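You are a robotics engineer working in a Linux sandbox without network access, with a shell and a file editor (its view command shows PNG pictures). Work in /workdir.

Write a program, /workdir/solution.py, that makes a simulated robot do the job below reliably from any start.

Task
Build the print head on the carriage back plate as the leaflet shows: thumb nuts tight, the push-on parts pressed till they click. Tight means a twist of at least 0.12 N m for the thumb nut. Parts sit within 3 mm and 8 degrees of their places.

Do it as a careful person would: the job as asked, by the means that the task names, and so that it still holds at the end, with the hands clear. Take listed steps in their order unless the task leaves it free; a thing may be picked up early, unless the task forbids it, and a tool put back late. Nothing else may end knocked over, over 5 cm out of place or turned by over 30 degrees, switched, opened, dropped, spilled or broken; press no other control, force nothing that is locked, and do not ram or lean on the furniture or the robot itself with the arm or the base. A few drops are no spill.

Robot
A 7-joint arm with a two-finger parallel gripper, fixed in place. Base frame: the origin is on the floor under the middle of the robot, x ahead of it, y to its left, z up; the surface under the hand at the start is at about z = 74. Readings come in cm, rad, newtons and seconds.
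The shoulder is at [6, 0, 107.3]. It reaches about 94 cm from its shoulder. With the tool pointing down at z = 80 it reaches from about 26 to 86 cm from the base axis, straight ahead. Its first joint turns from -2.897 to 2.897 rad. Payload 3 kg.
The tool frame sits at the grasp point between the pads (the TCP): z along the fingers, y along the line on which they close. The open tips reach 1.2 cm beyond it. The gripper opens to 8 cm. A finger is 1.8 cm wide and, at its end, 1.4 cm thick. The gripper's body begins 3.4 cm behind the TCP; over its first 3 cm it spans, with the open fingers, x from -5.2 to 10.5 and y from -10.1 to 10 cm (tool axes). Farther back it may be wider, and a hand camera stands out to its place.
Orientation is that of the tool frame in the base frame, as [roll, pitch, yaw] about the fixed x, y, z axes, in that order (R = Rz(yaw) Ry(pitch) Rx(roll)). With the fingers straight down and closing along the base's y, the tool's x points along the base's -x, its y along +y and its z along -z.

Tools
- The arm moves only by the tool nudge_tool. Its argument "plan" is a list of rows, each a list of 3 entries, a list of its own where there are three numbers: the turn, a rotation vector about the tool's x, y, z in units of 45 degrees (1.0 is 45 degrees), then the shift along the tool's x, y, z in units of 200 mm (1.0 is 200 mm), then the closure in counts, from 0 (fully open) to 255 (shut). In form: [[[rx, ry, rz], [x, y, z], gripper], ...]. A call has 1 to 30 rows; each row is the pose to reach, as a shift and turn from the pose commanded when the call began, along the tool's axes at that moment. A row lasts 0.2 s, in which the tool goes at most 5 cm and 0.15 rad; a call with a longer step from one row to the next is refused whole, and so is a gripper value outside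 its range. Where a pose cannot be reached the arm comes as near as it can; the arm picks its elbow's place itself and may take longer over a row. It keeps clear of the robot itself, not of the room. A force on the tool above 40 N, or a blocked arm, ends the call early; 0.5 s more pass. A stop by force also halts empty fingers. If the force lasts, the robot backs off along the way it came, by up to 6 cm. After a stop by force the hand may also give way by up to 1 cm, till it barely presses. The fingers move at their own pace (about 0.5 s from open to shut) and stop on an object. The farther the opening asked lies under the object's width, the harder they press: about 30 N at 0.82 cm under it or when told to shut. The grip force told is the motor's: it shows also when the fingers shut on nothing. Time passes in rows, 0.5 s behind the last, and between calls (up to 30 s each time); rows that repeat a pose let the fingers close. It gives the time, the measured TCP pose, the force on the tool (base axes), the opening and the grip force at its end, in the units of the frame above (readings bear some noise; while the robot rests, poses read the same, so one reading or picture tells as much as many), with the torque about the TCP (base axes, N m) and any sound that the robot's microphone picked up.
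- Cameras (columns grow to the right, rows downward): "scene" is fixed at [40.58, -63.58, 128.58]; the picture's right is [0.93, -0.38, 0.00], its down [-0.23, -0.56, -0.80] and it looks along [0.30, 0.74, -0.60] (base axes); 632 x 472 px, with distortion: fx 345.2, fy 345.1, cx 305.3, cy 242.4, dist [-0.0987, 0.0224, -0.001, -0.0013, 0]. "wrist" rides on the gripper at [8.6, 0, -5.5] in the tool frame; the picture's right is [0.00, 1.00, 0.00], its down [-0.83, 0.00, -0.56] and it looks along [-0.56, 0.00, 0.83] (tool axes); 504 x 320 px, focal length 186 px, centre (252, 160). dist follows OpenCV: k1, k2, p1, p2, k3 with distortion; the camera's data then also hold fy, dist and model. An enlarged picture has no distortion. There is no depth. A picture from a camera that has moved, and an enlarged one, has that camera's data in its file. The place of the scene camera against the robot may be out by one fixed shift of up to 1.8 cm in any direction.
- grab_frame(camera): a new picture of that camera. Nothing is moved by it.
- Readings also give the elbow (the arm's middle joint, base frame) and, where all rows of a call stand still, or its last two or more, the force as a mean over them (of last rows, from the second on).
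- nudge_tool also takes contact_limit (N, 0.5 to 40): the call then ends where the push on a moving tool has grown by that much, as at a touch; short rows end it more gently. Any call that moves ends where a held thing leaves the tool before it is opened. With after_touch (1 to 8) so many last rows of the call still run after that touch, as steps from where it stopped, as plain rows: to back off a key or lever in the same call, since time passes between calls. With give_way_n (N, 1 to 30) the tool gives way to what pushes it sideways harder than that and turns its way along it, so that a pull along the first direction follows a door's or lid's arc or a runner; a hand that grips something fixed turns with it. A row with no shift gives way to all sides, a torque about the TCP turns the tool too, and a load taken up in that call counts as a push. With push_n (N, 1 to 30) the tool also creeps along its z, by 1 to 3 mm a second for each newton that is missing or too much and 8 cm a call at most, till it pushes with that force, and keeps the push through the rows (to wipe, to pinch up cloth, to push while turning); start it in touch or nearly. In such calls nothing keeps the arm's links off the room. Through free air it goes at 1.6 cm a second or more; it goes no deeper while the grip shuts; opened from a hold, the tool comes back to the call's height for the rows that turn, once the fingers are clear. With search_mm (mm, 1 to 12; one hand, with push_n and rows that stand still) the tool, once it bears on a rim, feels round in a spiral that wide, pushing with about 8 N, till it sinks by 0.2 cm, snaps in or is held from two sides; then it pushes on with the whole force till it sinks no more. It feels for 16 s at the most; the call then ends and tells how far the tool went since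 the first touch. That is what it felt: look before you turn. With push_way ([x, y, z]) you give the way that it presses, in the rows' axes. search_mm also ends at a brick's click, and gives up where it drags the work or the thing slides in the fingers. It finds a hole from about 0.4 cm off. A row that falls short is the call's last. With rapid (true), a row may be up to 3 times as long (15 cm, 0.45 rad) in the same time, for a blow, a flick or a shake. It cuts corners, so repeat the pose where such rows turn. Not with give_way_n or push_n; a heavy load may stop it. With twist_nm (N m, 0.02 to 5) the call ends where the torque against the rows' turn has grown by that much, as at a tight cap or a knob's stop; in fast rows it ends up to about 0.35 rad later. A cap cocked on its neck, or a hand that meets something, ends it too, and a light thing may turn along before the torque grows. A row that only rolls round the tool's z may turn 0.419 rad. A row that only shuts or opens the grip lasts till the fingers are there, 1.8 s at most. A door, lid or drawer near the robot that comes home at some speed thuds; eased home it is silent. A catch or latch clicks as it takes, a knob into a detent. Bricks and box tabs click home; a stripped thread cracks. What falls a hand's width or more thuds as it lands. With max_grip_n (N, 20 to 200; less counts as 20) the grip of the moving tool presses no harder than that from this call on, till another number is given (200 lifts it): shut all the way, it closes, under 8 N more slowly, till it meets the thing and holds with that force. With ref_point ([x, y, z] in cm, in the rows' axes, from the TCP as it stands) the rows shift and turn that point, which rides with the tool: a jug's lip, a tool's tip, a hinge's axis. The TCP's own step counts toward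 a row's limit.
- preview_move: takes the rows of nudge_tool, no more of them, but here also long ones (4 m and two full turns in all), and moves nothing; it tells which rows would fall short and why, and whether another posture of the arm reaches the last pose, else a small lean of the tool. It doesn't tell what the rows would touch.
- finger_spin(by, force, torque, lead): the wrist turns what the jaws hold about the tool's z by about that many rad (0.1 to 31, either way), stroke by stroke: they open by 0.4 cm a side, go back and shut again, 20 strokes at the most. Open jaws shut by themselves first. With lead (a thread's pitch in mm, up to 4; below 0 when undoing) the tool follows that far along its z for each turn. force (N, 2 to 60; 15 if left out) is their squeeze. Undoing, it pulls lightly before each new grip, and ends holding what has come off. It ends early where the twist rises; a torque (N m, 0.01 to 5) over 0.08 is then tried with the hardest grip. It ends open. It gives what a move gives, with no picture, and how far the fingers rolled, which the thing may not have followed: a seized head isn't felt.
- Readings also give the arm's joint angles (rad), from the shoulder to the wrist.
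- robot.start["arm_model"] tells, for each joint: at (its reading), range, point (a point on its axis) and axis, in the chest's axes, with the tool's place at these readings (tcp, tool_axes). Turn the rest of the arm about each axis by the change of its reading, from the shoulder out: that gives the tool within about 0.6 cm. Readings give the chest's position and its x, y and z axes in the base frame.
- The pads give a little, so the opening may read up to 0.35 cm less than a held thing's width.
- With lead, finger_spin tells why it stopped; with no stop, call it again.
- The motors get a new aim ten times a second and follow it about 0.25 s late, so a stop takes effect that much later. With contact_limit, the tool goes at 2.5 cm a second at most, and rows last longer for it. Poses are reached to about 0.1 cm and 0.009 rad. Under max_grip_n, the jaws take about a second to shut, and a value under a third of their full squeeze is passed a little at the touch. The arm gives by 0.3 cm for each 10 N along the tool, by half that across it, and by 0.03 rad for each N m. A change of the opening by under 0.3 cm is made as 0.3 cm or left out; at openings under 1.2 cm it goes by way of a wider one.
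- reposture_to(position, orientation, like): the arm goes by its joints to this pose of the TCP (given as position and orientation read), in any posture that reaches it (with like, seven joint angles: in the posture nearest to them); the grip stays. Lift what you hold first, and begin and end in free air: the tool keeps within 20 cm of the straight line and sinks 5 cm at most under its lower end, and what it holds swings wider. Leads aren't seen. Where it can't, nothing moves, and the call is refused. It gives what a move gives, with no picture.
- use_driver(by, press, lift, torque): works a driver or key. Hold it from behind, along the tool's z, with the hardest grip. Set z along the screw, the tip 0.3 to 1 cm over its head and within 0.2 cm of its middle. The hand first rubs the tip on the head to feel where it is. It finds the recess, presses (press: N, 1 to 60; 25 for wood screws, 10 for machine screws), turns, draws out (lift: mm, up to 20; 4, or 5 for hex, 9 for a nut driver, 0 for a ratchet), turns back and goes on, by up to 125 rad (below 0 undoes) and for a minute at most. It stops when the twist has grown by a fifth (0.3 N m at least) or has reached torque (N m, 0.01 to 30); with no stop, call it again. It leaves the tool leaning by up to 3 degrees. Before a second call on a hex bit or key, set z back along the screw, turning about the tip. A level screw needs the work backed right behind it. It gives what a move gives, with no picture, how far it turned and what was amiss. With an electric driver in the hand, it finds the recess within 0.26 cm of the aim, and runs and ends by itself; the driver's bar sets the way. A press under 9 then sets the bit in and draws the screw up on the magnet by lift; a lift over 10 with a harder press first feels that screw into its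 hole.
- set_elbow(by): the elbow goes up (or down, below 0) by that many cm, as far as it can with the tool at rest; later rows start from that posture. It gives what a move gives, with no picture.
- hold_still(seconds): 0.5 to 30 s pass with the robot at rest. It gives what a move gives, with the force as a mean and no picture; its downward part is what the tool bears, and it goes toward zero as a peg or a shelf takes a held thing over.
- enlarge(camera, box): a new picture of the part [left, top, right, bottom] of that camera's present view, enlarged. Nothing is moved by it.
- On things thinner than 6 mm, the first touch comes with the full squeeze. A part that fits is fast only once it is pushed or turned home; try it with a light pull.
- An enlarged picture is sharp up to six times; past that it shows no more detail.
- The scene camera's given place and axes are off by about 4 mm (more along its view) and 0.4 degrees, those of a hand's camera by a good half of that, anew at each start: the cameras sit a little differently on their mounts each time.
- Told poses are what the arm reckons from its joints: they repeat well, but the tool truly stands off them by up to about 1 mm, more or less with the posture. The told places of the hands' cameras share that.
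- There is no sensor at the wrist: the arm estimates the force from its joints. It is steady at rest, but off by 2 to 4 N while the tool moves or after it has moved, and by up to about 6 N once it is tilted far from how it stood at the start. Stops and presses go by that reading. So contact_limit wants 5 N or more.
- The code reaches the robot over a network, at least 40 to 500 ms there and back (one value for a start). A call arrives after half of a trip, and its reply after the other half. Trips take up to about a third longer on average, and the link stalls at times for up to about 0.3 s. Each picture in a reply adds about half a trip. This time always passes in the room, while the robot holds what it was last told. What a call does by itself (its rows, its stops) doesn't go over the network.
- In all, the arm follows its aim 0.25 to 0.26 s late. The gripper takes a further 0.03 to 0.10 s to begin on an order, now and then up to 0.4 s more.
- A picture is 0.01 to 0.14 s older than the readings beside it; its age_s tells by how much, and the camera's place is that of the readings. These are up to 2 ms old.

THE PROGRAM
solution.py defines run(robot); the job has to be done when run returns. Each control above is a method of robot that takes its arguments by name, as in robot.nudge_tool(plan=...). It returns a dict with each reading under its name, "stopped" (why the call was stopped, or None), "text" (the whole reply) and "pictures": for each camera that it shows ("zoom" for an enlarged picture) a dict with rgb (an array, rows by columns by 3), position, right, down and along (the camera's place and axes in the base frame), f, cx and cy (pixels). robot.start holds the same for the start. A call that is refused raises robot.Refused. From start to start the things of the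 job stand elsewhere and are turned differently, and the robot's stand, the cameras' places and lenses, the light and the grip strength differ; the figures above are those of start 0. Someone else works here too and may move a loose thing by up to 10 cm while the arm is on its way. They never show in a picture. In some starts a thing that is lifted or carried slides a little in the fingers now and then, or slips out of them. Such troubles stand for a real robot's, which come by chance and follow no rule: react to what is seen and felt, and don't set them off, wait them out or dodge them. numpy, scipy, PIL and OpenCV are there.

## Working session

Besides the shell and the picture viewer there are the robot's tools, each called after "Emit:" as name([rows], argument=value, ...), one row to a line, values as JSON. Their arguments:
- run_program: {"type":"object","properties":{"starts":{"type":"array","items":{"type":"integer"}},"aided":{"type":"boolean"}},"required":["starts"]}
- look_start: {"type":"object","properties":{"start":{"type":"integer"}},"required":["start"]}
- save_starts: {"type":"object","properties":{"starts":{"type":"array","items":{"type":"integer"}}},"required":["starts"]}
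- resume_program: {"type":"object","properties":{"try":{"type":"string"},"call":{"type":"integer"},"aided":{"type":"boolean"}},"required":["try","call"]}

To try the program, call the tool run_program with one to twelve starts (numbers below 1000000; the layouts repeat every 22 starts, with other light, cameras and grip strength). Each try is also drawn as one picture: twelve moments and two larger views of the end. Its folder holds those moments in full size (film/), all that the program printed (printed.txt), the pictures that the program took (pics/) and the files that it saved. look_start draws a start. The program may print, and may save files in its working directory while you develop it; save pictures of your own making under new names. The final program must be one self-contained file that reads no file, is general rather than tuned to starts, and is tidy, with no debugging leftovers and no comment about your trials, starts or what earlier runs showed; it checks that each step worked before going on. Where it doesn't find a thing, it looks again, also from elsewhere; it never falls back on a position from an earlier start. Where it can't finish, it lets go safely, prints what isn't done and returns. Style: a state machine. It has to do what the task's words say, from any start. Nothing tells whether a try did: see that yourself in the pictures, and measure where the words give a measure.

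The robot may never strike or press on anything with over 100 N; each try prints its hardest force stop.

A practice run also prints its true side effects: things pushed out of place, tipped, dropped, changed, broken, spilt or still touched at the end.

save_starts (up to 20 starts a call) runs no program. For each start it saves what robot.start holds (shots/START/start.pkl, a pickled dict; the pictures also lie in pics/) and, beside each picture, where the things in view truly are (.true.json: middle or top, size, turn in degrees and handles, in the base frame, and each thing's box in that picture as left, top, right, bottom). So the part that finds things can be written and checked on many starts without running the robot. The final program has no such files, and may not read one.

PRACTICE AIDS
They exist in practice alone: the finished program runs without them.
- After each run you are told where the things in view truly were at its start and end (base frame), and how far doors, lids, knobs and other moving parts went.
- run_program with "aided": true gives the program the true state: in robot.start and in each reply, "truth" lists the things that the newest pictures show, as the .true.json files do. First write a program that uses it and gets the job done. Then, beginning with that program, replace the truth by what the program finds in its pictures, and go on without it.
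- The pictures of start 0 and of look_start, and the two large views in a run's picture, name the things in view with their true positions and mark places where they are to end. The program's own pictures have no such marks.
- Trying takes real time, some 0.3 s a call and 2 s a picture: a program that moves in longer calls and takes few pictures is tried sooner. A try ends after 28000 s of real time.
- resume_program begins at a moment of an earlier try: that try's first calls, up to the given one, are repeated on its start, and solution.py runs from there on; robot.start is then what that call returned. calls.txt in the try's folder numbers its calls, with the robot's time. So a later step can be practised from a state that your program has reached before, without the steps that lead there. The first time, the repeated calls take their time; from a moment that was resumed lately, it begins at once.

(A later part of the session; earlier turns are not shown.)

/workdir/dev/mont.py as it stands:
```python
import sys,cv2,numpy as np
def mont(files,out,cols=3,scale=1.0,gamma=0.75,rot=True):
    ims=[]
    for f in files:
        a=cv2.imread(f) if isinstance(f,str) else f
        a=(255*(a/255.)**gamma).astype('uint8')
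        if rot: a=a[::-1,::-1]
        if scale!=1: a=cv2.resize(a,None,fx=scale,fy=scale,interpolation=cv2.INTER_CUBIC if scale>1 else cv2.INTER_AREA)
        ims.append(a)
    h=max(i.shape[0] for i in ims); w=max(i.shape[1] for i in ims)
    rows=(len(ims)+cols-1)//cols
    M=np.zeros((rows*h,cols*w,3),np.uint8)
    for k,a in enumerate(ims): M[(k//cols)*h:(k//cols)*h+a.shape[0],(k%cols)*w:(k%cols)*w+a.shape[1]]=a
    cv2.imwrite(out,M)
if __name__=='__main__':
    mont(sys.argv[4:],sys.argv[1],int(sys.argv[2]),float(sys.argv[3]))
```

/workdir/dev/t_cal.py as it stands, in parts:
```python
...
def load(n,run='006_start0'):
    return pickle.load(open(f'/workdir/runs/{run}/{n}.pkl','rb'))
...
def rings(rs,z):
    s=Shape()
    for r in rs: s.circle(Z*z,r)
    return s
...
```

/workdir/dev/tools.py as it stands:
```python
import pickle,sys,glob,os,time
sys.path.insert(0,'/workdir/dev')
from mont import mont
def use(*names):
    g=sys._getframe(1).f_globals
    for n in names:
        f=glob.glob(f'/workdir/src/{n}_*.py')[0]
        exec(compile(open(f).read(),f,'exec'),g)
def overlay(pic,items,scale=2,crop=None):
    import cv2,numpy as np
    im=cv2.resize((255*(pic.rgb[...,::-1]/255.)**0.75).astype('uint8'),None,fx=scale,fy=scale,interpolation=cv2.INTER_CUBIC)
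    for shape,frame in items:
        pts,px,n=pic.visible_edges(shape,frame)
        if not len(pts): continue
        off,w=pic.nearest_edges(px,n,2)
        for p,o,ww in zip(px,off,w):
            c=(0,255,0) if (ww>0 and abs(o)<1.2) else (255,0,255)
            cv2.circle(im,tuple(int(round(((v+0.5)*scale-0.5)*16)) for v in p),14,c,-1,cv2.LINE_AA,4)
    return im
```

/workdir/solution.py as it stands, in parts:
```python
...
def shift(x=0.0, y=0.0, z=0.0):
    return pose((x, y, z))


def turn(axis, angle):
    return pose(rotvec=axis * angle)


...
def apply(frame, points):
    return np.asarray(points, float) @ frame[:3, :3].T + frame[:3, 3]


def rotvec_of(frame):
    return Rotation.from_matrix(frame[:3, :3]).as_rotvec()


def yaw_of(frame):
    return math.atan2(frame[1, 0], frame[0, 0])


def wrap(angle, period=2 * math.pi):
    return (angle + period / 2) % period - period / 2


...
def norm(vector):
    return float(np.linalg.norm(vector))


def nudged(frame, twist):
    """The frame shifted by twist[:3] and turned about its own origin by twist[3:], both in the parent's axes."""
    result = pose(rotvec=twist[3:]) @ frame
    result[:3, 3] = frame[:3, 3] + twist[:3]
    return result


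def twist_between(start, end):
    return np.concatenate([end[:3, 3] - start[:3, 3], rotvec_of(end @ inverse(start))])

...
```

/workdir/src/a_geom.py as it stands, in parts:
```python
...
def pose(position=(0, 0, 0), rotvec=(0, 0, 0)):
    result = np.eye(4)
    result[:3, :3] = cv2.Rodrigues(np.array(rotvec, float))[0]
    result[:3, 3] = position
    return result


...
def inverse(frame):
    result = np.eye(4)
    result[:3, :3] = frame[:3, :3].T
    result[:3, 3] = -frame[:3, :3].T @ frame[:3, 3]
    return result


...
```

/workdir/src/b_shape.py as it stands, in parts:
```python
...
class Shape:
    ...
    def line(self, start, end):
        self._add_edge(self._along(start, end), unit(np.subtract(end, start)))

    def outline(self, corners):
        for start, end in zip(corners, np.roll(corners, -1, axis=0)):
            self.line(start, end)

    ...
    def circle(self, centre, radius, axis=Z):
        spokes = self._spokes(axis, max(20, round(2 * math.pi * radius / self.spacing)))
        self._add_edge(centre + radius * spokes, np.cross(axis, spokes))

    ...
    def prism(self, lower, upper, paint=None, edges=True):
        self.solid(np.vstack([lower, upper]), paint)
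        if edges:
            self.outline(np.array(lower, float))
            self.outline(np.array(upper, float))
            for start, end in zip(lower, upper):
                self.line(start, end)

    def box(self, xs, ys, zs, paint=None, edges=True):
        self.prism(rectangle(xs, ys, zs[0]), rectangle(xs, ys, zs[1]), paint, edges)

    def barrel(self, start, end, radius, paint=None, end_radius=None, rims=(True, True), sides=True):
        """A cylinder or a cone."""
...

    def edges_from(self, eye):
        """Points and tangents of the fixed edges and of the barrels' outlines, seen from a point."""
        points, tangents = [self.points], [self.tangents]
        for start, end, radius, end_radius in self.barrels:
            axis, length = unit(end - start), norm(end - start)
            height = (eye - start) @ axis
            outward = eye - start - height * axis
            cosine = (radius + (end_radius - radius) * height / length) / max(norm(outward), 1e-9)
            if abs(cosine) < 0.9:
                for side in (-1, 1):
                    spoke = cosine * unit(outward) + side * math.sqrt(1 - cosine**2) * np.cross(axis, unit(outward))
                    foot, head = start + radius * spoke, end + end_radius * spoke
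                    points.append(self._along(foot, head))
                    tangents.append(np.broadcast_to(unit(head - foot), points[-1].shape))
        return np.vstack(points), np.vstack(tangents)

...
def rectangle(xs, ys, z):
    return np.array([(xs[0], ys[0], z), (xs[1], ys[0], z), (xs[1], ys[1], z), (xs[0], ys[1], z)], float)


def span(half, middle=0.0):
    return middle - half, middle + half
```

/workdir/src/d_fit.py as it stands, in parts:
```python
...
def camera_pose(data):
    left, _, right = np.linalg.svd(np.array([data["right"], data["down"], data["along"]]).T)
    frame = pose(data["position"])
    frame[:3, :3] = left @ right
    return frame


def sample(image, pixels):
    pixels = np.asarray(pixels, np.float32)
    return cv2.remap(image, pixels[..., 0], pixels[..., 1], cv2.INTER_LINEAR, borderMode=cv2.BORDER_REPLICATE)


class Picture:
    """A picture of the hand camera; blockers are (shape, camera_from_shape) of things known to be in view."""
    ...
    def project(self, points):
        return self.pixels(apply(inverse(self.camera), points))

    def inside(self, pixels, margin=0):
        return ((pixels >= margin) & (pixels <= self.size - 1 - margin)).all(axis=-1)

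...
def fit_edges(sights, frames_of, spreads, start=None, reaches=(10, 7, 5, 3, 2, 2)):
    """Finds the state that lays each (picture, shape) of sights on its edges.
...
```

View /workdir/pics/a.png

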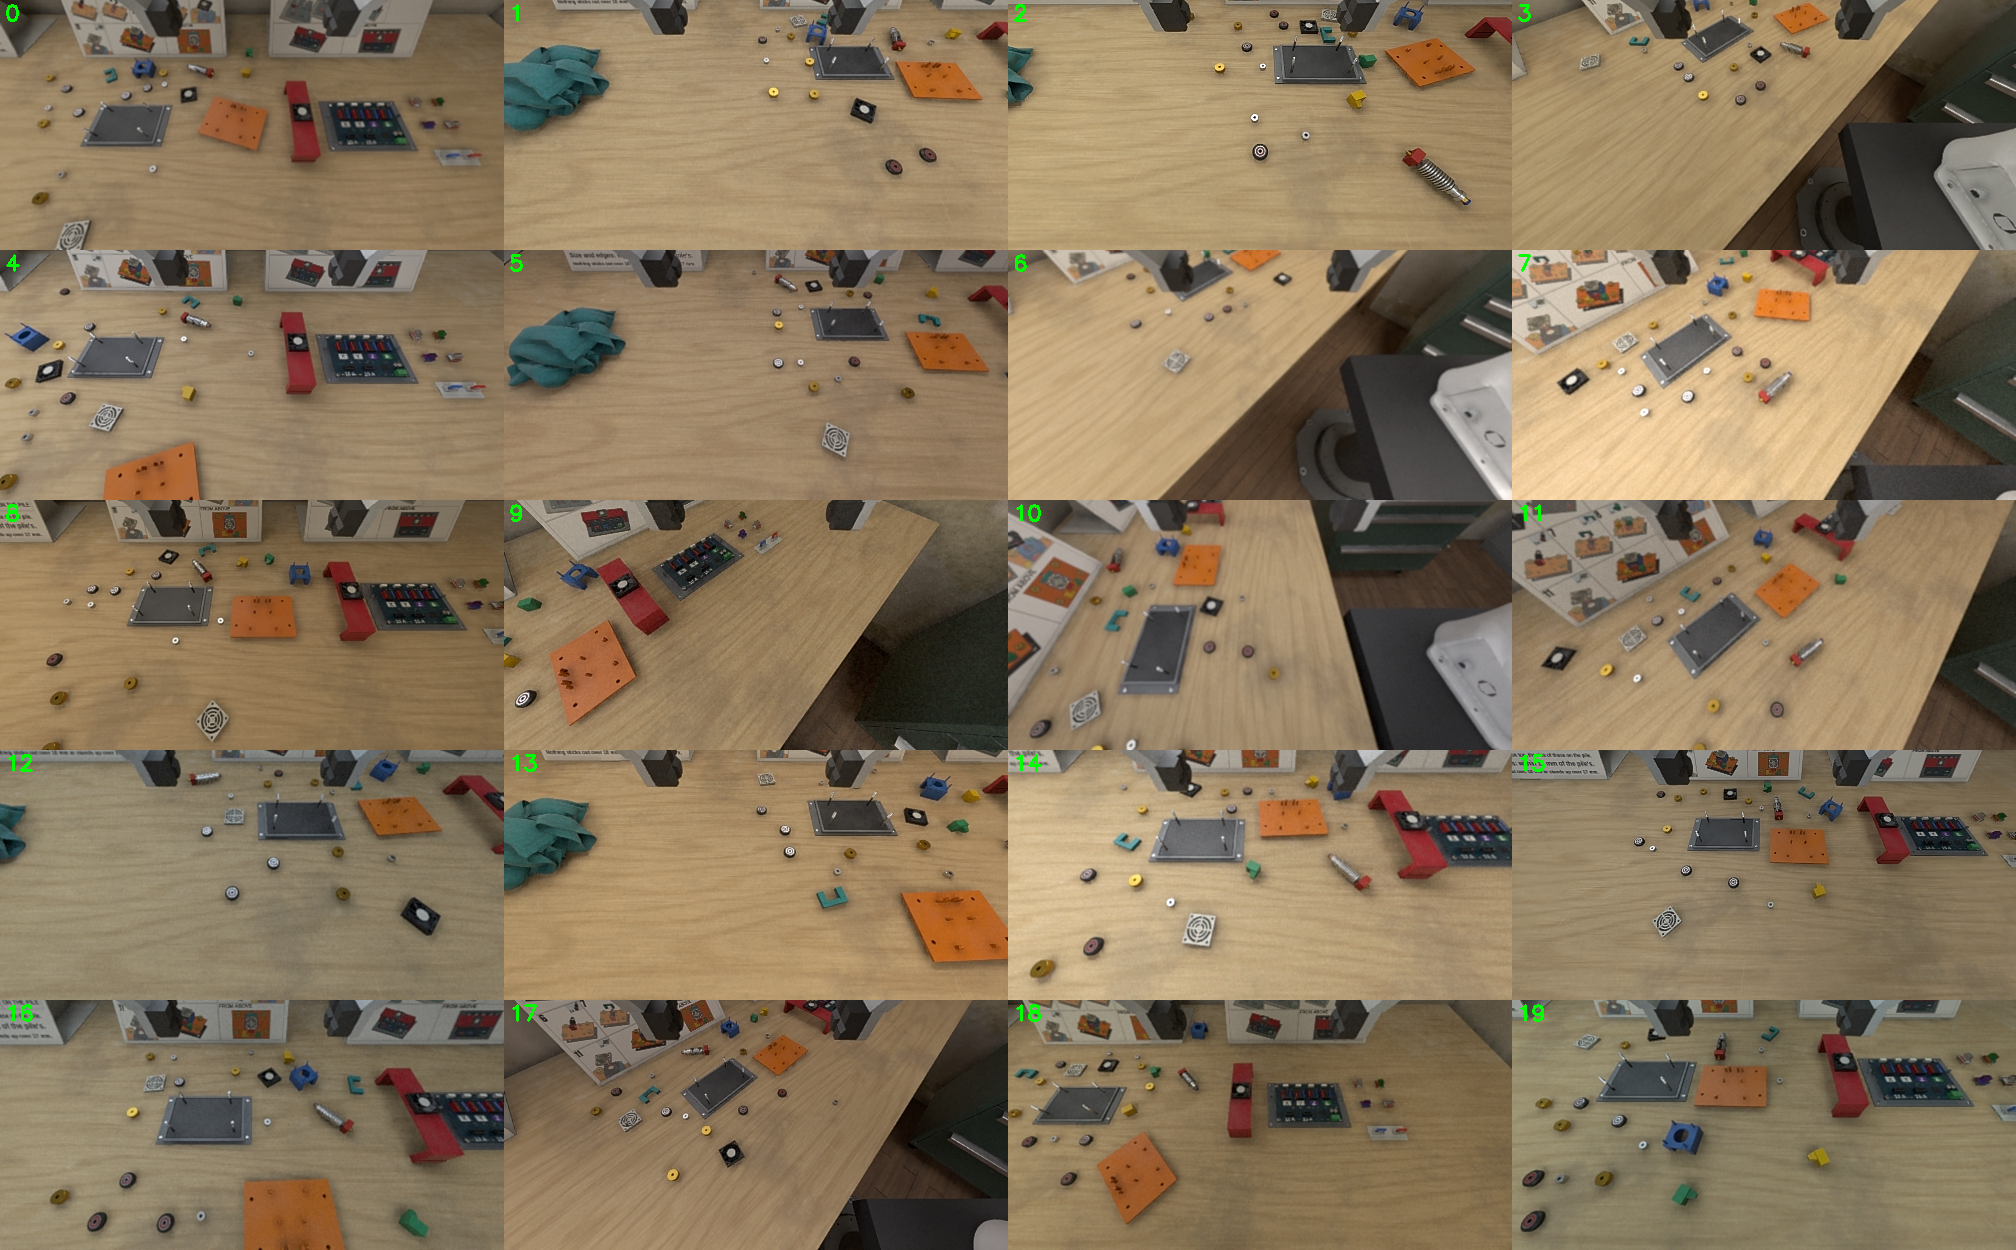

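```bash
cd /workdir; cat > src/c_parts.py <<'EOF'


# ----------------------------------------------------------------------------------------------
# The parts. Each has its origin in the middle of its underside; all axes agree in the built head.
# ----------------------------------------------------------------------------------------------

SIDES = (-1, 1)
STUDS = [(-4.6, 3.5), (4.6, 3.5), (-5.6, -2.5), (5.6, -2.5)]
STUD_TOP = 5.02
FAN_PINS = [(1.6 * right, 1.6 * ahead) for right in SIDES for ahead in SIDES]


def jig_shape():
    """The back plate with its studs, lying in its holder."""
    shape = Shape(0.25)
    shape.box(span(8.8), span(5.2, 0.5), (0, 0.3), "grey")
    shape.box(span(7.37), span(4.78, 0.5), (0.3, 0.95), "grey", edges=False)
    shape.outline(rectangle(span(7.37), span(4.78, 0.5), 1.0))
    shape.outline(rectangle(span(6.94), span(4.33, 0.5), 1.0))
    shape.spacing = 0.1
    for x, y in STUDS:
        shape.pin((x, y, 0.95), STUD_TOP - 0.95, 0.245, 0.155, 0.2)
        shape.circle(np.array([math.copysign(8.12, x), 0.5 + math.copysign(4, y), 0.44]), 0.34)
    return shape


def ring_shape(radius, height, bore, paint):
    shape = Shape(0.09)
    shape.barrel((0, 0, 0), (0, 0, height), radius, paint)
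    for z in (0, height):
        shape.circle(Z * z, bore)
    return shape


def wheel_shape():
    shape = Shape(0.11)
    shape.barrel(Z * 0.22, Z * 0.78, 1.2, "black")
    for shoulder, face in ((0.22, 0), (0.78, 1)):
        shape.barrel(Z * shoulder, Z * face, 1.2, end_radius=0.97, rims=(False, True), sides=False)
        for radius in (0.265, 0.41, 0.667, 0.8):
            shape.circle(Z * face, radius)
    return shape


def plate_shape():
    top = 1.03
    shape = Shape(0.3)
    shape.box(span(6.8), span(4.9), (0.6, top), "orange")
    shape.spacing = 0.11
    for x, y in STUDS:
        shape.circle(np.array([x, y, top]), 0.29)
        shape.barrel((x, y, 0), (x, y, 0.6), 0.5, rims=(False, False), sides=False)
    for side in SIDES:
        shape.pin((1.7 * side, 3.3, top), 1.2, 0.235, 0.1, 0.25)
        shape.pin((1.75 * side, 0.5, top), 1.2, 0.235, 0.1, 0.25)
        for foot, tip, taper, height in (
            ((span(0.265, 2.7 * side), span(0.265, -3.3)), (span(0.125, 2.7 * side), span(0.125, -3.3)), 0.3, 0.97),
            (((0.64 * side, 1.06 * side), span(0.25, 3.3)), ((0.78 * side, 1.06 * side), span(0.114, 3.3)), 0.2, 1.72),
        ):
            shape.box(*foot, (top, top + height - taper))
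            shape.prism(rectangle(*foot, top + height - taper), rectangle(*tip, top + height))
    return shape


def hot_end_shape():
    def on_axis(y):
        return np.array([0, y, 1.1])

    shape = Shape(0.14)
    shape.box(span(1.08), (-3.5, -2.27), (0.02, 2.18), "red")
    shape.barrel(on_axis(-4.1), on_axis(-3.5), 0.3, rims=(False, False), sides=False)
    shape.barrel(on_axis(-1.67), on_axis(1.78), 1.07, "steel", rims=(False, False), sides=False)
    for fin in range(11):
        for y in span(0.07, -1.6 + 0.331 * fin):
            shape.circle(on_axis(y), 1.1, Y)
    shape.barrel(on_axis(2.05), on_axis(2.45), 0.8)
    shape.barrel(on_axis(2.45), on_axis(3.05), 0.6, rims=(False, False))
    shape.barrel(on_axis(3.05), on_axis(3.46), 0.8)
    shape.barrel(on_axis(4.15), on_axis(4.26), 0.49, sides=False)
    return shape


def clamp_shape():
    shape = Shape(0.11)
    for side in SIDES:
        shape.box((1.155 * side, 2.24 * side), span(0.47), (0, 2.03), "teal", edges=False)
        shape.circle(X * 1.7 * side, 0.275)
    shape.box(span(2.24), span(0.47), (2.03, 2.58), "teal", edges=False)
    shape.box(span(1.155), span(0.22), (1.75, 2.03), "teal")
    shape.arch(2.24, 1.155, 0.47, 2.03, 2.58)
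    return shape


def duct_shape(side, paint):
    """side tells toward which end of x the spout points."""
    shape = Shape(0.1)
    shape.box(span(0.75), span(1.1), (0, 2.2), paint)
    root = [(0.75 * side, y, z) for y, z, _ in rectangle((-1.1, 0.1), (0.4, 1.8), 0)]
    mouth = [(1.8 * side, y, z) for y, z, _ in rectangle((-0.95, -0.35), (0.8, 1.4), 0)]
    shape.prism(root, mouth, paint)
    return shape


def shroud_shape():
    shape = Shape(0.14)
    for side in SIDES:
        shape.box((1.25 * side, 2.25 * side), span(2), (0, 2.6), "blue", edges=False)
    shape.box(span(2.25), span(2), (2.6, 2.9), "blue", edges=False)
    shape.arch(2.25, 1.25, 2, 2.6, 2.9)
    shape.circle(Z * 2.9, 1.2)
    for x, y in FAN_PINS:
        shape.pin((x, y, 2.9), 1.66, 0.16, 0.07, 0.2)
    return shape


def frame_shape(height, rings, paint):
    """The square frame of the fan or of its guard."""
    shape = Shape(0.14)
    shape.box(span(2), span(2), (0, height), paint)
    for radius in rings:
        shape.circle(Z * height, radius)
    shape.circle(Z * 0, rings[-1])
    for x, y in FAN_PINS:
        for z in (0, height):
            shape.circle(np.array([x, y, z]), 0.217)
    return shape


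# ----------------------------------------------------------------------------------------------
# The hand, in the tool's frame
# ----------------------------------------------------------------------------------------------


def finger_shape(opening):
    shape = Shape(0.06, margin=0.1)
    for side in SIDES:

        def out(*distances):
            return [side * (opening / 2 + distance) for distance in distances]

        shape.box(span(0.88), out(-0.1, 1.43), (-0.54, 1.0), edges=False)
        shape.prism(rectangle(span(0.9), out(0.8, 1.6), -0.54), rectangle(span(1.1), out(1.8, 2.8), -2.3), edges=False)
        for x, z, reach in ((0.88, -0.543, (0.1, 0.75)), (0.88, 0.959, (0.25, 0.8)), (-0.88, -0.543, (0, 0.6))):
            shape.line(*[(x + 0.001 * x, y, z + 0.001 * z) for y in out(*reach)])
        for y in out(0.933, 1.426):
            shape.line((0.881, y, -0.5), (0.881, y, 0.85))
    return shape


SHAPES = dict(
    jig=jig_shape(), spacer=ring_shape(.6, 1, .265, "steel"), wheel=wheel_shape(), plate=plate_shape(),
    nut=ring_shape(.98, 1.3, .275, "brass"), hot=hot_end_shape(), clamp=clamp_shape(), yellow=duct_shape(1, "yellow"),
    green=duct_shape(-1, "green"), shroud=shroud_shape(), fan=frame_shape(1, (.81, 1.85), "black"),
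    guard=frame_shape(.8, (.754, .94, 1.255, 1.437, 1.806), "ivory"))
EOF
python3 - <<'EOF'
s=open('/workdir/src/b_shape.py').read()
s=s.replace('''    def edges_from(self, eye):''','''    def pin(self, foot, height, radius, tip_radius, taper):
        shoulder, tip = np.add(foot, Z * (height - taper)), np.add(foot, Z * height)
        self.barrel(foot, shoulder, radius, rims=(True, False))
        self.barrel(shoulder, tip, radius, end_radius=tip_radius, rims=(False, True), sides=False)

    def arch(self, outer, inner, depth, underside, top):
        """The edges of two legs under a bridge; the widths and the depth are taken from the middle."""
        half = [(inner, underside), (inner, 0), (outer, 0), (outer, top)]
        section = half + [(-x, z) for x, z in reversed(half)]
        for y in span(depth):
            self.outline(np.array([(x, y, z) for x, z in section]))
        for x, z in section:
            self.line((x, -depth, z), (x, depth, z))

    def edges_from(self, eye):''')
open('/workdir/src/b_shape.py','w').write(s)
EOF
cat > dev/t_jig.py <<'EOF'
from tools import *
use('a','b','c','d')
def tp(r):
    T=pose(r['position']); T[:3,:3]=Rotation.from_euler('xyz',r['orientation']).as_matrix(); return T
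def tints(rgb):
    t=np.log(cv2.GaussianBlur(rgb.astype('f4'),(0,0),.8)+8); return np.dstack([t[...,1],t[...,0]-t[...,1],t[...,2]-t[...,1]])
ims=[]
for k in range(20):
    s=pickle.load(open(f'/workdir/shots/{k}/start.pkl','rb')); d=s['pictures']['wrist']; T=tp(s); p=Picture(d,T,inverse(T)@camera_pose(d))
    t=tints(p.rgb); w=t[:190].reshape(-1,3); w=w[(w[:,1]>0)&(w[:,2]<-.1)]; w=np.median(w,0); print(k,w.round(2))
    r=t-w
    ims.append(np.hstack([p.rgb[:250,:,::-1],(128+r[:250]*(128,300,300)).clip(0,255).astype('u1')[...,[2,0,1]]]))
mont(ims[:10],'/workdir/pics/a.png',2,gamma=1)
EOF
cd dev; python3 t_jig.py
```

```text
0 [ 4.74  0.19 -0.32]
1 [ 4.95  0.16 -0.3 ]
2 [ 4.99  0.16 -0.34]
3 [ 4.91  0.17 -0.35]
4 [ 4.84  0.16 -0.26]
5 [ 4.81  0.19 -0.28]
6 [ 5.07  0.18 -0.31]
7 [ 5.22  0.18 -0.31]
8 [ 4.68  0.22 -0.39]
9 [ 4.73  0.2  -0.34]
10 [ 4.85  0.17 -0.27]
11 [ 4.89  0.18 -0.3 ]
12 [ 4.81  0.1  -0.24]
13 [ 4.93  0.21 -0.37]
14 [ 5.07  0.15 -0.29]
15 [ 4.75  0.14 -0.28]
16 [ 4.75  0.11 -0.25]
17 [ 4.68  0.2  -0.3 ]
18 [ 4.64  0.19 -0.37]
19 [ 4.76  0.09 -0.28]
```

View /workdir/pics/a.png

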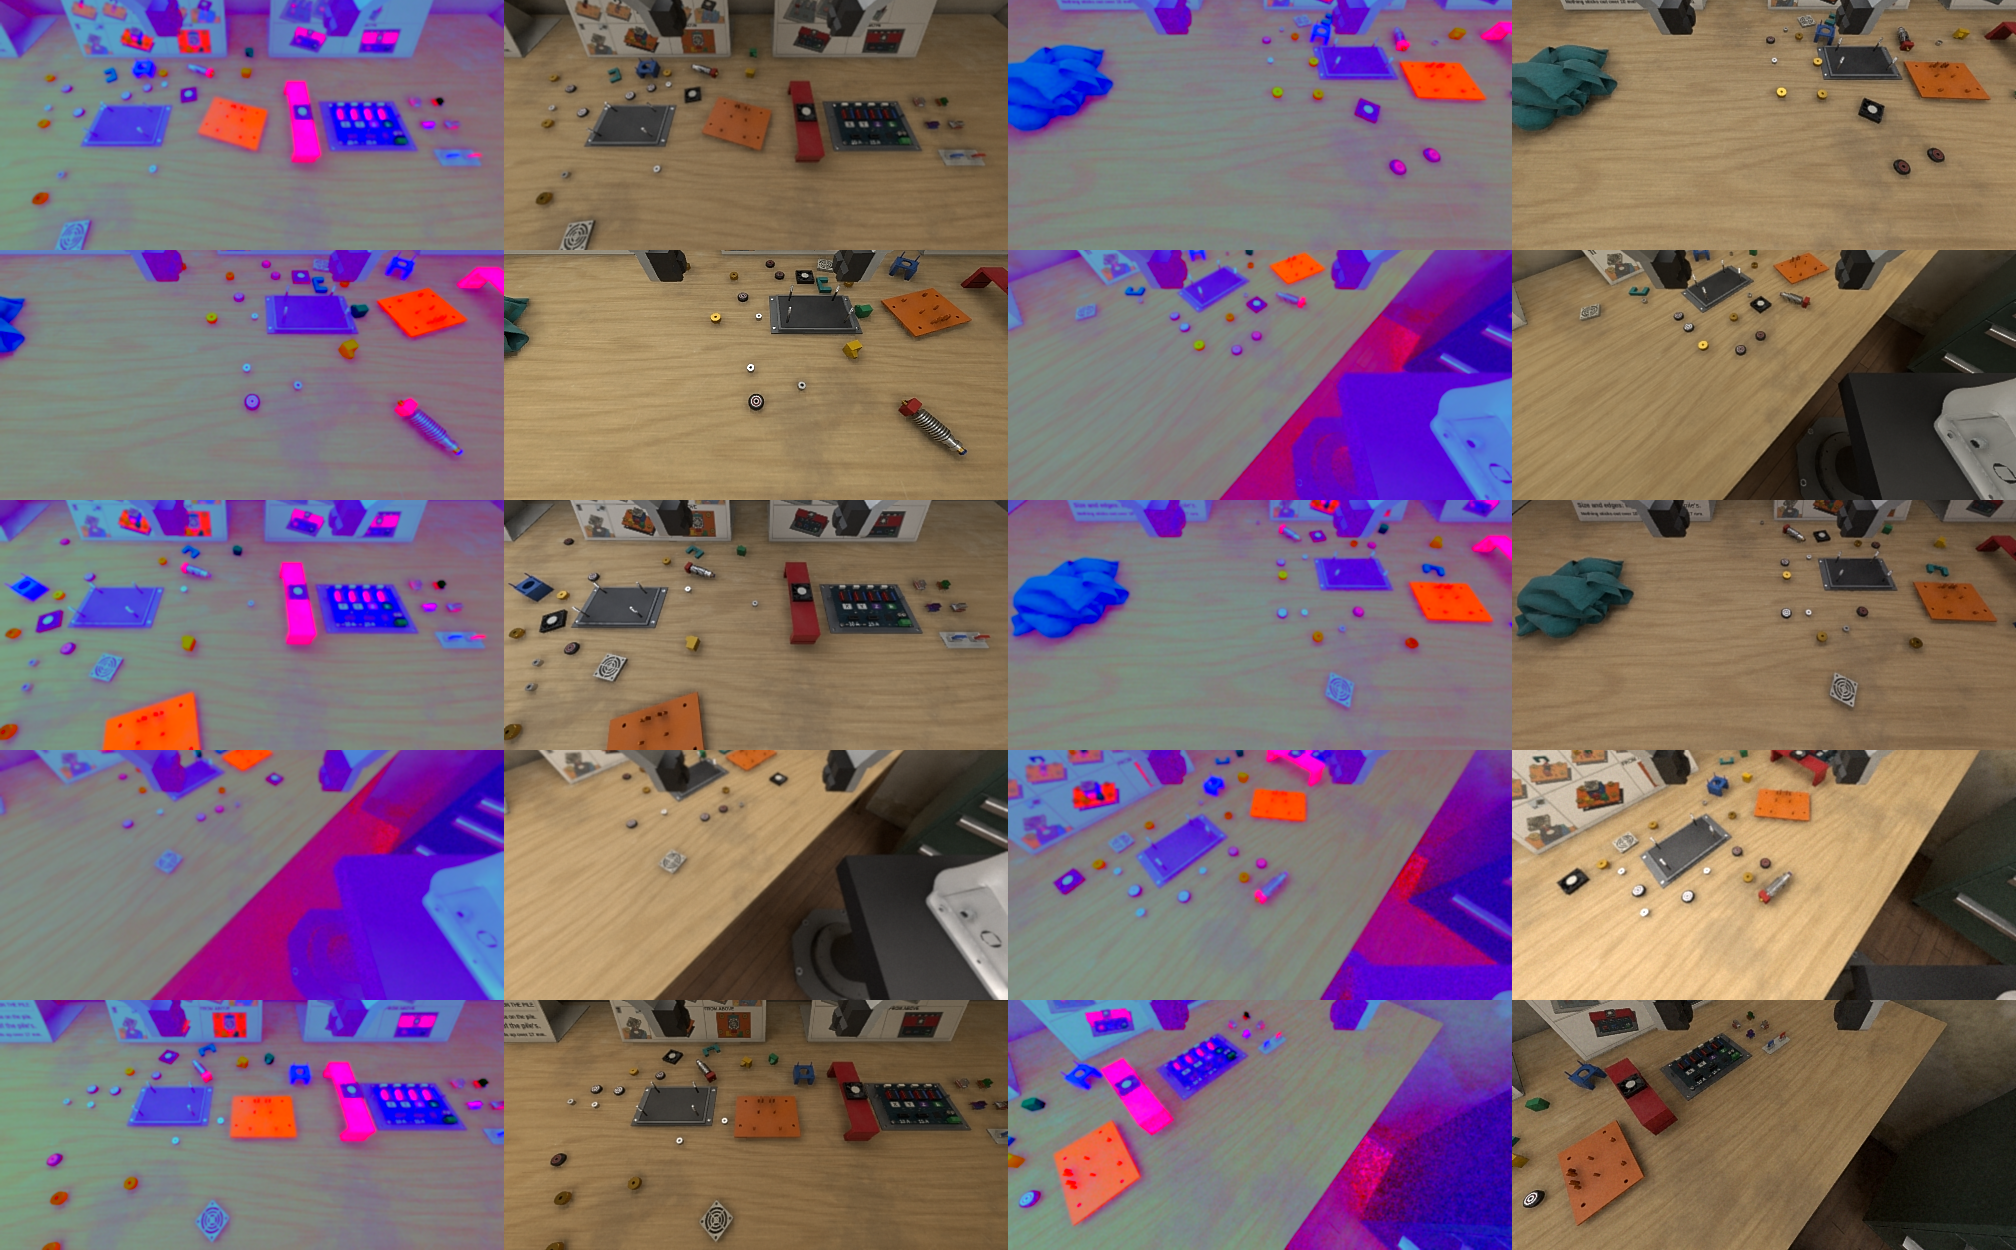

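```bash
cd /workdir; cat > src/f_arm.py <<'EOF'


# ----------------------------------------------------------------------------------------------
# The arm and its hand camera
# ----------------------------------------------------------------------------------------------

SHOULDER = np.array([6.0, 0.0, 107.3])
DOWN = turn(Y, math.pi)
FULL_OPENING = 8.0
ROLL_MIDDLE = 0.785


def tool_pose(position, heading, lean=0.0):
    """Fingers down, the camera looking along the heading; a lean above zero lowers the camera's side."""
    return pose(position, Z * heading) @ turn(Y, -lean) @ DOWN


def polar(position):
    x, y = position[:2] - SHOULDER[:2]
    return np.array([math.hypot(x, y), math.atan2(y, x), position[2]])


def from_polar(radius, azimuth, z):
    return np.array([SHOULDER[0] + radius * math.cos(azimuth), radius * math.sin(azimuth), z])


def wrist_roll(tool):
    """How far the last joint stands from the middle of its range."""
    return wrap(math.atan2(-tool[0, 1], tool[1, 1]) - polar(tool[:3, 3])[1] - ROLL_MIDDLE)


def path(start, end, step=4.4, turn_step=0.13):
    """Poses that lead round the shoulder from start to end and keep the last joint within its range."""
    first, last = polar(start[:3, 3]), polar(end[:3, 3])
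    swing = wrist_roll(end) + last[1] - wrist_roll(start) - first[1]
    rest = rotvec_of(turn(Z, -swing) @ end @ inverse(start))
    length = norm((last - first) * (1, max(first[0], last[0]), 1))
    count = max(1, math.ceil(length / step), math.ceil((abs(swing) + norm(rest)) / turn_step))
    poses = []
    for done in np.arange(1, count + 1) / count:
        poses.append(turn(Z, done * swing) @ pose(rotvec=done * rest) @ start)
        poses[-1][:3, 3] = from_polar(*(first + done * (last - first)))
    return poses


class Arm:
    """Moves to poses of the base frame. The robot takes steps from its commanded pose, which aim keeps track of."""

    def __init__(self, robot):
        self.robot = robot
        self.closure = 0
        self._read(robot.start)
        self.aim = self.tool

    def _read(self, reply):
        self.reply = reply
        self.tool = pose(reply["position"], Rotation.from_euler("xyz", reply["orientation"]).as_rotvec())
        self.opening = reply["gripper_width"]

    def _rows(self, poses):
        steps = [inverse(self.aim) @ frame for frame in poses]
        return [[(rotvec_of(step) / (math.pi / 4)).tolist(), (step[:3, 3] / 20).tolist(), self.closure] for step in steps]

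    def _send(self, poses, **options):
        self._read(self.robot.nudge_tool(plan=self._rows(poses), **options))
        self.aim = poses[-1]

    def move(self, target, opening=None, **options):
        """Goes through free air; tells whether it arrived."""
        if opening is not None:
            self.closure = closure_for(opening)
        poses = path(self.aim, target)
        for first in range(0, len(poses), 22):
            self._send(poses[first : first + 22], **options)
            error = twist_between(self.aim, self.tool)
            if self.reply["stopped"] or norm(error[:3]) > 0.6 or norm(error[3:]) > 0.05:
                self.aim = self.tool
                return False
        self.aim = nudged(self.aim, 0.3 * error)
        return True

    def grip(self, opening, **options):
        self.closure = closure_for(opening)
        self._send([self.aim], **options)


def closure_for(opening):
    return int(np.clip(round(255 * (1 - opening / FULL_OPENING)), 0, 255))


class Eye:
    def __init__(self, robot, arm):
        self.robot = robot
        self.arm = arm
        self.whole = robot.start["pictures"]["wrist"]
        self.told_mount = inverse(arm.tool) @ camera_pose(self.whole)
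        self.mount = self.told_mount

    def _picture(self, data):
        fingers = (finger_shape(self.arm.opening), inverse(self.mount))
        return Picture(data, camera_pose(data) @ inverse(self.told_mount), self.mount, [fingers])

    def wide(self):
        return self._picture(self.robot.grab_frame(camera="wrist")["pictures"]["wrist"])

    def enlarged(self, centre, zoom):
        size = np.array(self.whole["rgb"].shape[1::-1])
        half = size / 2 / np.clip(zoom, 1.01, 6)
        centre = np.clip(centre, half + 0.01, size - half - 0.01)
        box = np.concatenate([centre - half, centre + half]).tolist()
        return self._picture(self.robot.enlarge(camera="wrist", box=box)["pictures"]["zoom"])

    def on(self, points, margin=0.4):
        """A picture that just holds the points, with a margin in cm."""
        whole = Picture(self.whole, self.arm.tool, self.mount)
        pixels = whole.project(points) + 0.5
        border = margin * whole.focal / norm(np.mean(points, axis=0) - whole.camera[:3, 3])
        low, high = pixels.min(axis=0) - border, pixels.max(axis=0) + border
        return self.enlarged((low + high) / 2, (whole.size / (high - low)).min())

    def calibrate(self):
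        """Finds where the camera truly sits from how it sees the fingers; tells whether that worked."""
        fingers = finger_shape(self.arm.opening)
        tips = [apply(self.arm.tool, fingers.points[fingers.points[:, 1] * side > 0]) for side in SIDES]
        sights = [(self.on(points, 0.6), fingers) for points in tips]
        for picture, _ in sights:
            picture.blockers = []

        def frames_of(state):
            return [inverse(nudged(self.told_mount, state))] * len(sights)

        spreads = [0.3] * 3 + [0.003] * 3
        starts = [(x, y, 0, 0, 0, 0) for x in (-0.5, 0, 0.5) for y in (-0.3, 0, 0.3)]
        fits = [fit_edges(sights, frames_of, spreads, start, (20, 14, 10, 7, 5, 3, 2, 2)) for start in starts]
        best = max(fits, key=lambda fit: fit.share)
        self.mount = nudged(self.told_mount, best.state)
        self.calibration = best, sights
        return best.share > 0.6
EOF
cat > src/e_find.py <<'EOF'


# ----------------------------------------------------------------------------------------------
# Finding things on the bench
# ----------------------------------------------------------------------------------------------

TABLE = 74.0


def tints_of(picture):
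    """Lightness, redness and blueness of each pixel, as logarithms, against those of the bench's wood."""
    red, green, blue = np.moveaxis(np.log(cv2.GaussianBlur(picture.rgb.astype(np.float32), (0, 0), 0.8) + 8), 2, 0)
    tints = np.dstack([green, red - green, blue - green])
    wood = np.array([np.median(green), 0.16, -0.3])
    for tolerance in (0.22, 0.12, 0.08):
        near = np.linalg.norm((tints - wood) * (0.15, 1, 1), axis=2) < tolerance
        if near.any():
            wood = np.median(tints[near], axis=0)
    return tints - wood.astype(np.float32)


def jig_guesses(picture):
    """Poses of grey rectangles of about the jig's size."""
    cell = 0.25
    corner = picture.camera[:2, 3] - 60
    grid = corner + cell * np.dstack(np.mgrid[:480, :480][::-1])
    pixels = picture.project(np.dstack([grid, np.full(grid.shape[:2], TABLE + 0.5)]))
    tints = sample(tints_of(picture), pixels)
    grey = picture.inside(pixels) & (tints[..., 2] > 0.17) & (np.abs(tints[..., 1] + 0.15) < 0.2)
    grey = cv2.morphologyEx(ndimage.binary_fill_holes(grey).astype(np.uint8), cv2.MORPH_OPEN, disc(3 / cell))
    for contour in cv2.findContours(grey, cv2.RETR_EXTERNAL, cv2.CHAIN_APPROX_NONE)[0]:
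        centre, (length, width), degrees = cv2.minAreaRect(contour)
        if length < width:
            length, width, degrees = width, length, degrees + 90
        if abs(length * cell - 17.6) < 3 and abs(width * cell - 10.4) < 2.5:
            yield pose((*(corner + cell * np.array(centre)), TABLE), Z * math.radians(degrees))


def disc(radius):
    size = 2 * round(radius) + 1
    return cv2.getStructuringElement(cv2.MORPH_ELLIPSE, (size, size))


def fit_pose(pictures, shape, frame, spreads=(1, 1, 0.05, 0.002, 0.002, 0.3), reaches=(10, 7, 5, 3, 2, 2)):
    """Fits a thing that stands still; the spreads are those of its shift and turn in the base frame."""
    backs = [inverse(picture.camera) for picture in pictures]
    sights = [(picture, shape) for picture in pictures]
    fit = fit_edges(sights, lambda state: [back @ nudged(frame, state) for back in backs], spreads, reaches=reaches)
    fit.frame = nudged(frame, fit.state)
    return fit
EOF
cat > dev/build.py <<'EOF'
import sys,glob
# build.py [letters] [dev main]
letters=sys.argv[1] if len(sys.argv)>1 else 'abcdefghijklmnop'
s=''.join(open(f).read() for f in sorted(glob.glob('/workdir/src/*.py')) if f.split('/')[-1][0] in letters)
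for m in sys.argv[2:]: s+='\n\n'+open(m).read()
compile(s,'solution.py','exec')
open('/workdir/solution.py','w').write(s); print(len(s.splitlines()),'lines')
EOF
cat > dev/m_collect.py <<'EOF'
import pickle
def dump(name,p):
    pickle.dump(dict(rgb=p.rgb,f=p.focal,cx=p.centre[0]+.5,cy=p.centre[1]+.5,tool=p.tool,camera=p.camera),open(name+'.pkl','wb'))
def run(robot):
    arm=Arm(robot); eye=Eye(robot,arm); J=SHAPES['jig']
    ok=eye.calibrate(); print('cal',ok,round(eye.calibration[0].share,2),eye.calibration[0].state.round(3),eye.mount[:3,3].round(2))
    for k in range(2): dump(f'cal{k}',eye.calibration[1][k][0])
    jig=None; az0=polar(arm.tool[:3,3])[1]
    for az in [None,az0,az0+.7,az0-.7,az0+1.4]:
        if az is not None: arm.move(tool_pose(from_polar(48,az,100),az))
        w=eye.wide()
        for g in jig_guesses(w):
            p=eye.on(apply(g,J.corners),2)
            fits=[fit_pose([p],J,g@turn(Z,a)@shift(y=-.5),reaches=(16,12,10,7,5,3,2,2)) for a in (0,math.pi)]
            print(az,[round(f.share,2) for f in fits])
            b=max(fits,key=lambda f:f.share)
            if b.share>.6: jig=b.frame
        if jig is not None: break
    if jig is None: return
    print('jig',jig[:3,3].round(2),round(math.degrees(yaw_of(jig)),1),polar(jig[:3,3]).round(2))
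    pickle.dump(dict(jig=jig,mount=eye.mount),open('jig.pkl','wb'))
    head=yaw_of(jig)+math.pi/2; k=0
    for j,y in enumerate((-22,-6,10)):
        for x in (-22,0,22)[::1 if j%2==0 else -1]:
            P=polar(apply(jig,(x,y,20))); P[0]=np.clip(P[0],34,76)
            ok=arm.move(tool_pose(from_polar(*P),head))
            if not ok: print('short',x,y,arm.reply['text'][:200])
            dump(f'tile{k}',eye.enlarged((252,88),1.8)); k+=1
EOF
python3 dev/build.py abcdef dev/m_collect.py
cat > dev/t_jig.py <<'EOF'
from tools import *
use('a','b','c','d','e')
def tp(r):
    T=pose(r['position']); T[:3,:3]=Rotation.from_euler('xyz',r['orientation']).as_matrix(); return T
J=SHAPES['jig']
for k in range(20):
    s=pickle.load(open(f'/workdir/shots/{k}/start.pkl','rb')); d=s['pictures']['wrist']; T=tp(s); p=Picture(d,T,inverse(T)@camera_pose(d))
    t=time.time()
    print(k,[(g[:2,3].round(1).tolist(),[round(fit_pose([p],J,g@turn(Z,a)@shift(y=-.5),reaches=(5,3,2,2)).share,2) for a in(0,math.pi)]) for g in jig_guesses(p)],round(time.time()-t,2))
EOF
cd dev; python3 t_jig.py
```

```text
709 lines
0 [([61.1, 16.3], [0.64, 0.78]), ([61.1, -38.0], [0.45, 0.48])] 0.15
1 [([61.4, 6.2], [0.62, 0.78])] 0.1
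2 [([88.8, 32.1], [0.51, 0.44]), ([61.5, 21.0], [0.58, 0.83])] 0.14
3 [([41.7, 51.3], [0.6, 0.69])] 0.09
4 [([61.2, 11.4], [0.7, 0.87]), ([60.9, -43.1], [0.48, 0.52])] 0.14
5 [([61.1, 6.4], [0.61, 0.74])] 0.1
6 [] 0.06
7 [([38.7, 55.3], [0.54, 0.78])] 0.1
8 [([61.1, 11.2], [0.67, 0.87])] 0.11
9 [([66.9, 27.0], [0.39, 0.39])] 0.1
10 [([8.9, 61.5], [0.62, 0.78])] 0.1
11 [([49.2, 44.3], [0.51, 0.7])] 0.1
12 [([88.7, 24.8], [0.42, 0.42]), ([61.2, 11.9], [0.57, 0.8])] 0.14
13 [([87.3, 28.8], [0.47, 0.51]), ([60.8, 16.6], [0.62, 0.8])] 0.13
14 [([91.0, 65.1], [0.33, 0.33]), ([91.1, 21.3], [0.29, 0.27]), ([61.0, 21.3], [0.62, 0.85])] 0.18
15 [([88.4, 49.9], [0.32, 0.31]), ([61.3, 26.6], [0.65, 0.87])] 0.14
16 [([91.8, 62.0], [0.36, 0.36]), ([61.2, 16.5], [0.62, 0.87])] 0.14
17 [([41.6, 51.5], [0.58, 0.76]), ([66.4, 7.4], [0.32, 0.24])] 0.13
18 [([60.6, 31.5], [0.65, 0.81]), ([60.6, -22.9], [0.46, 0.35])] 0.14
19 [([61.1, 16.4], [0.67, 0.87])] 0.1
```

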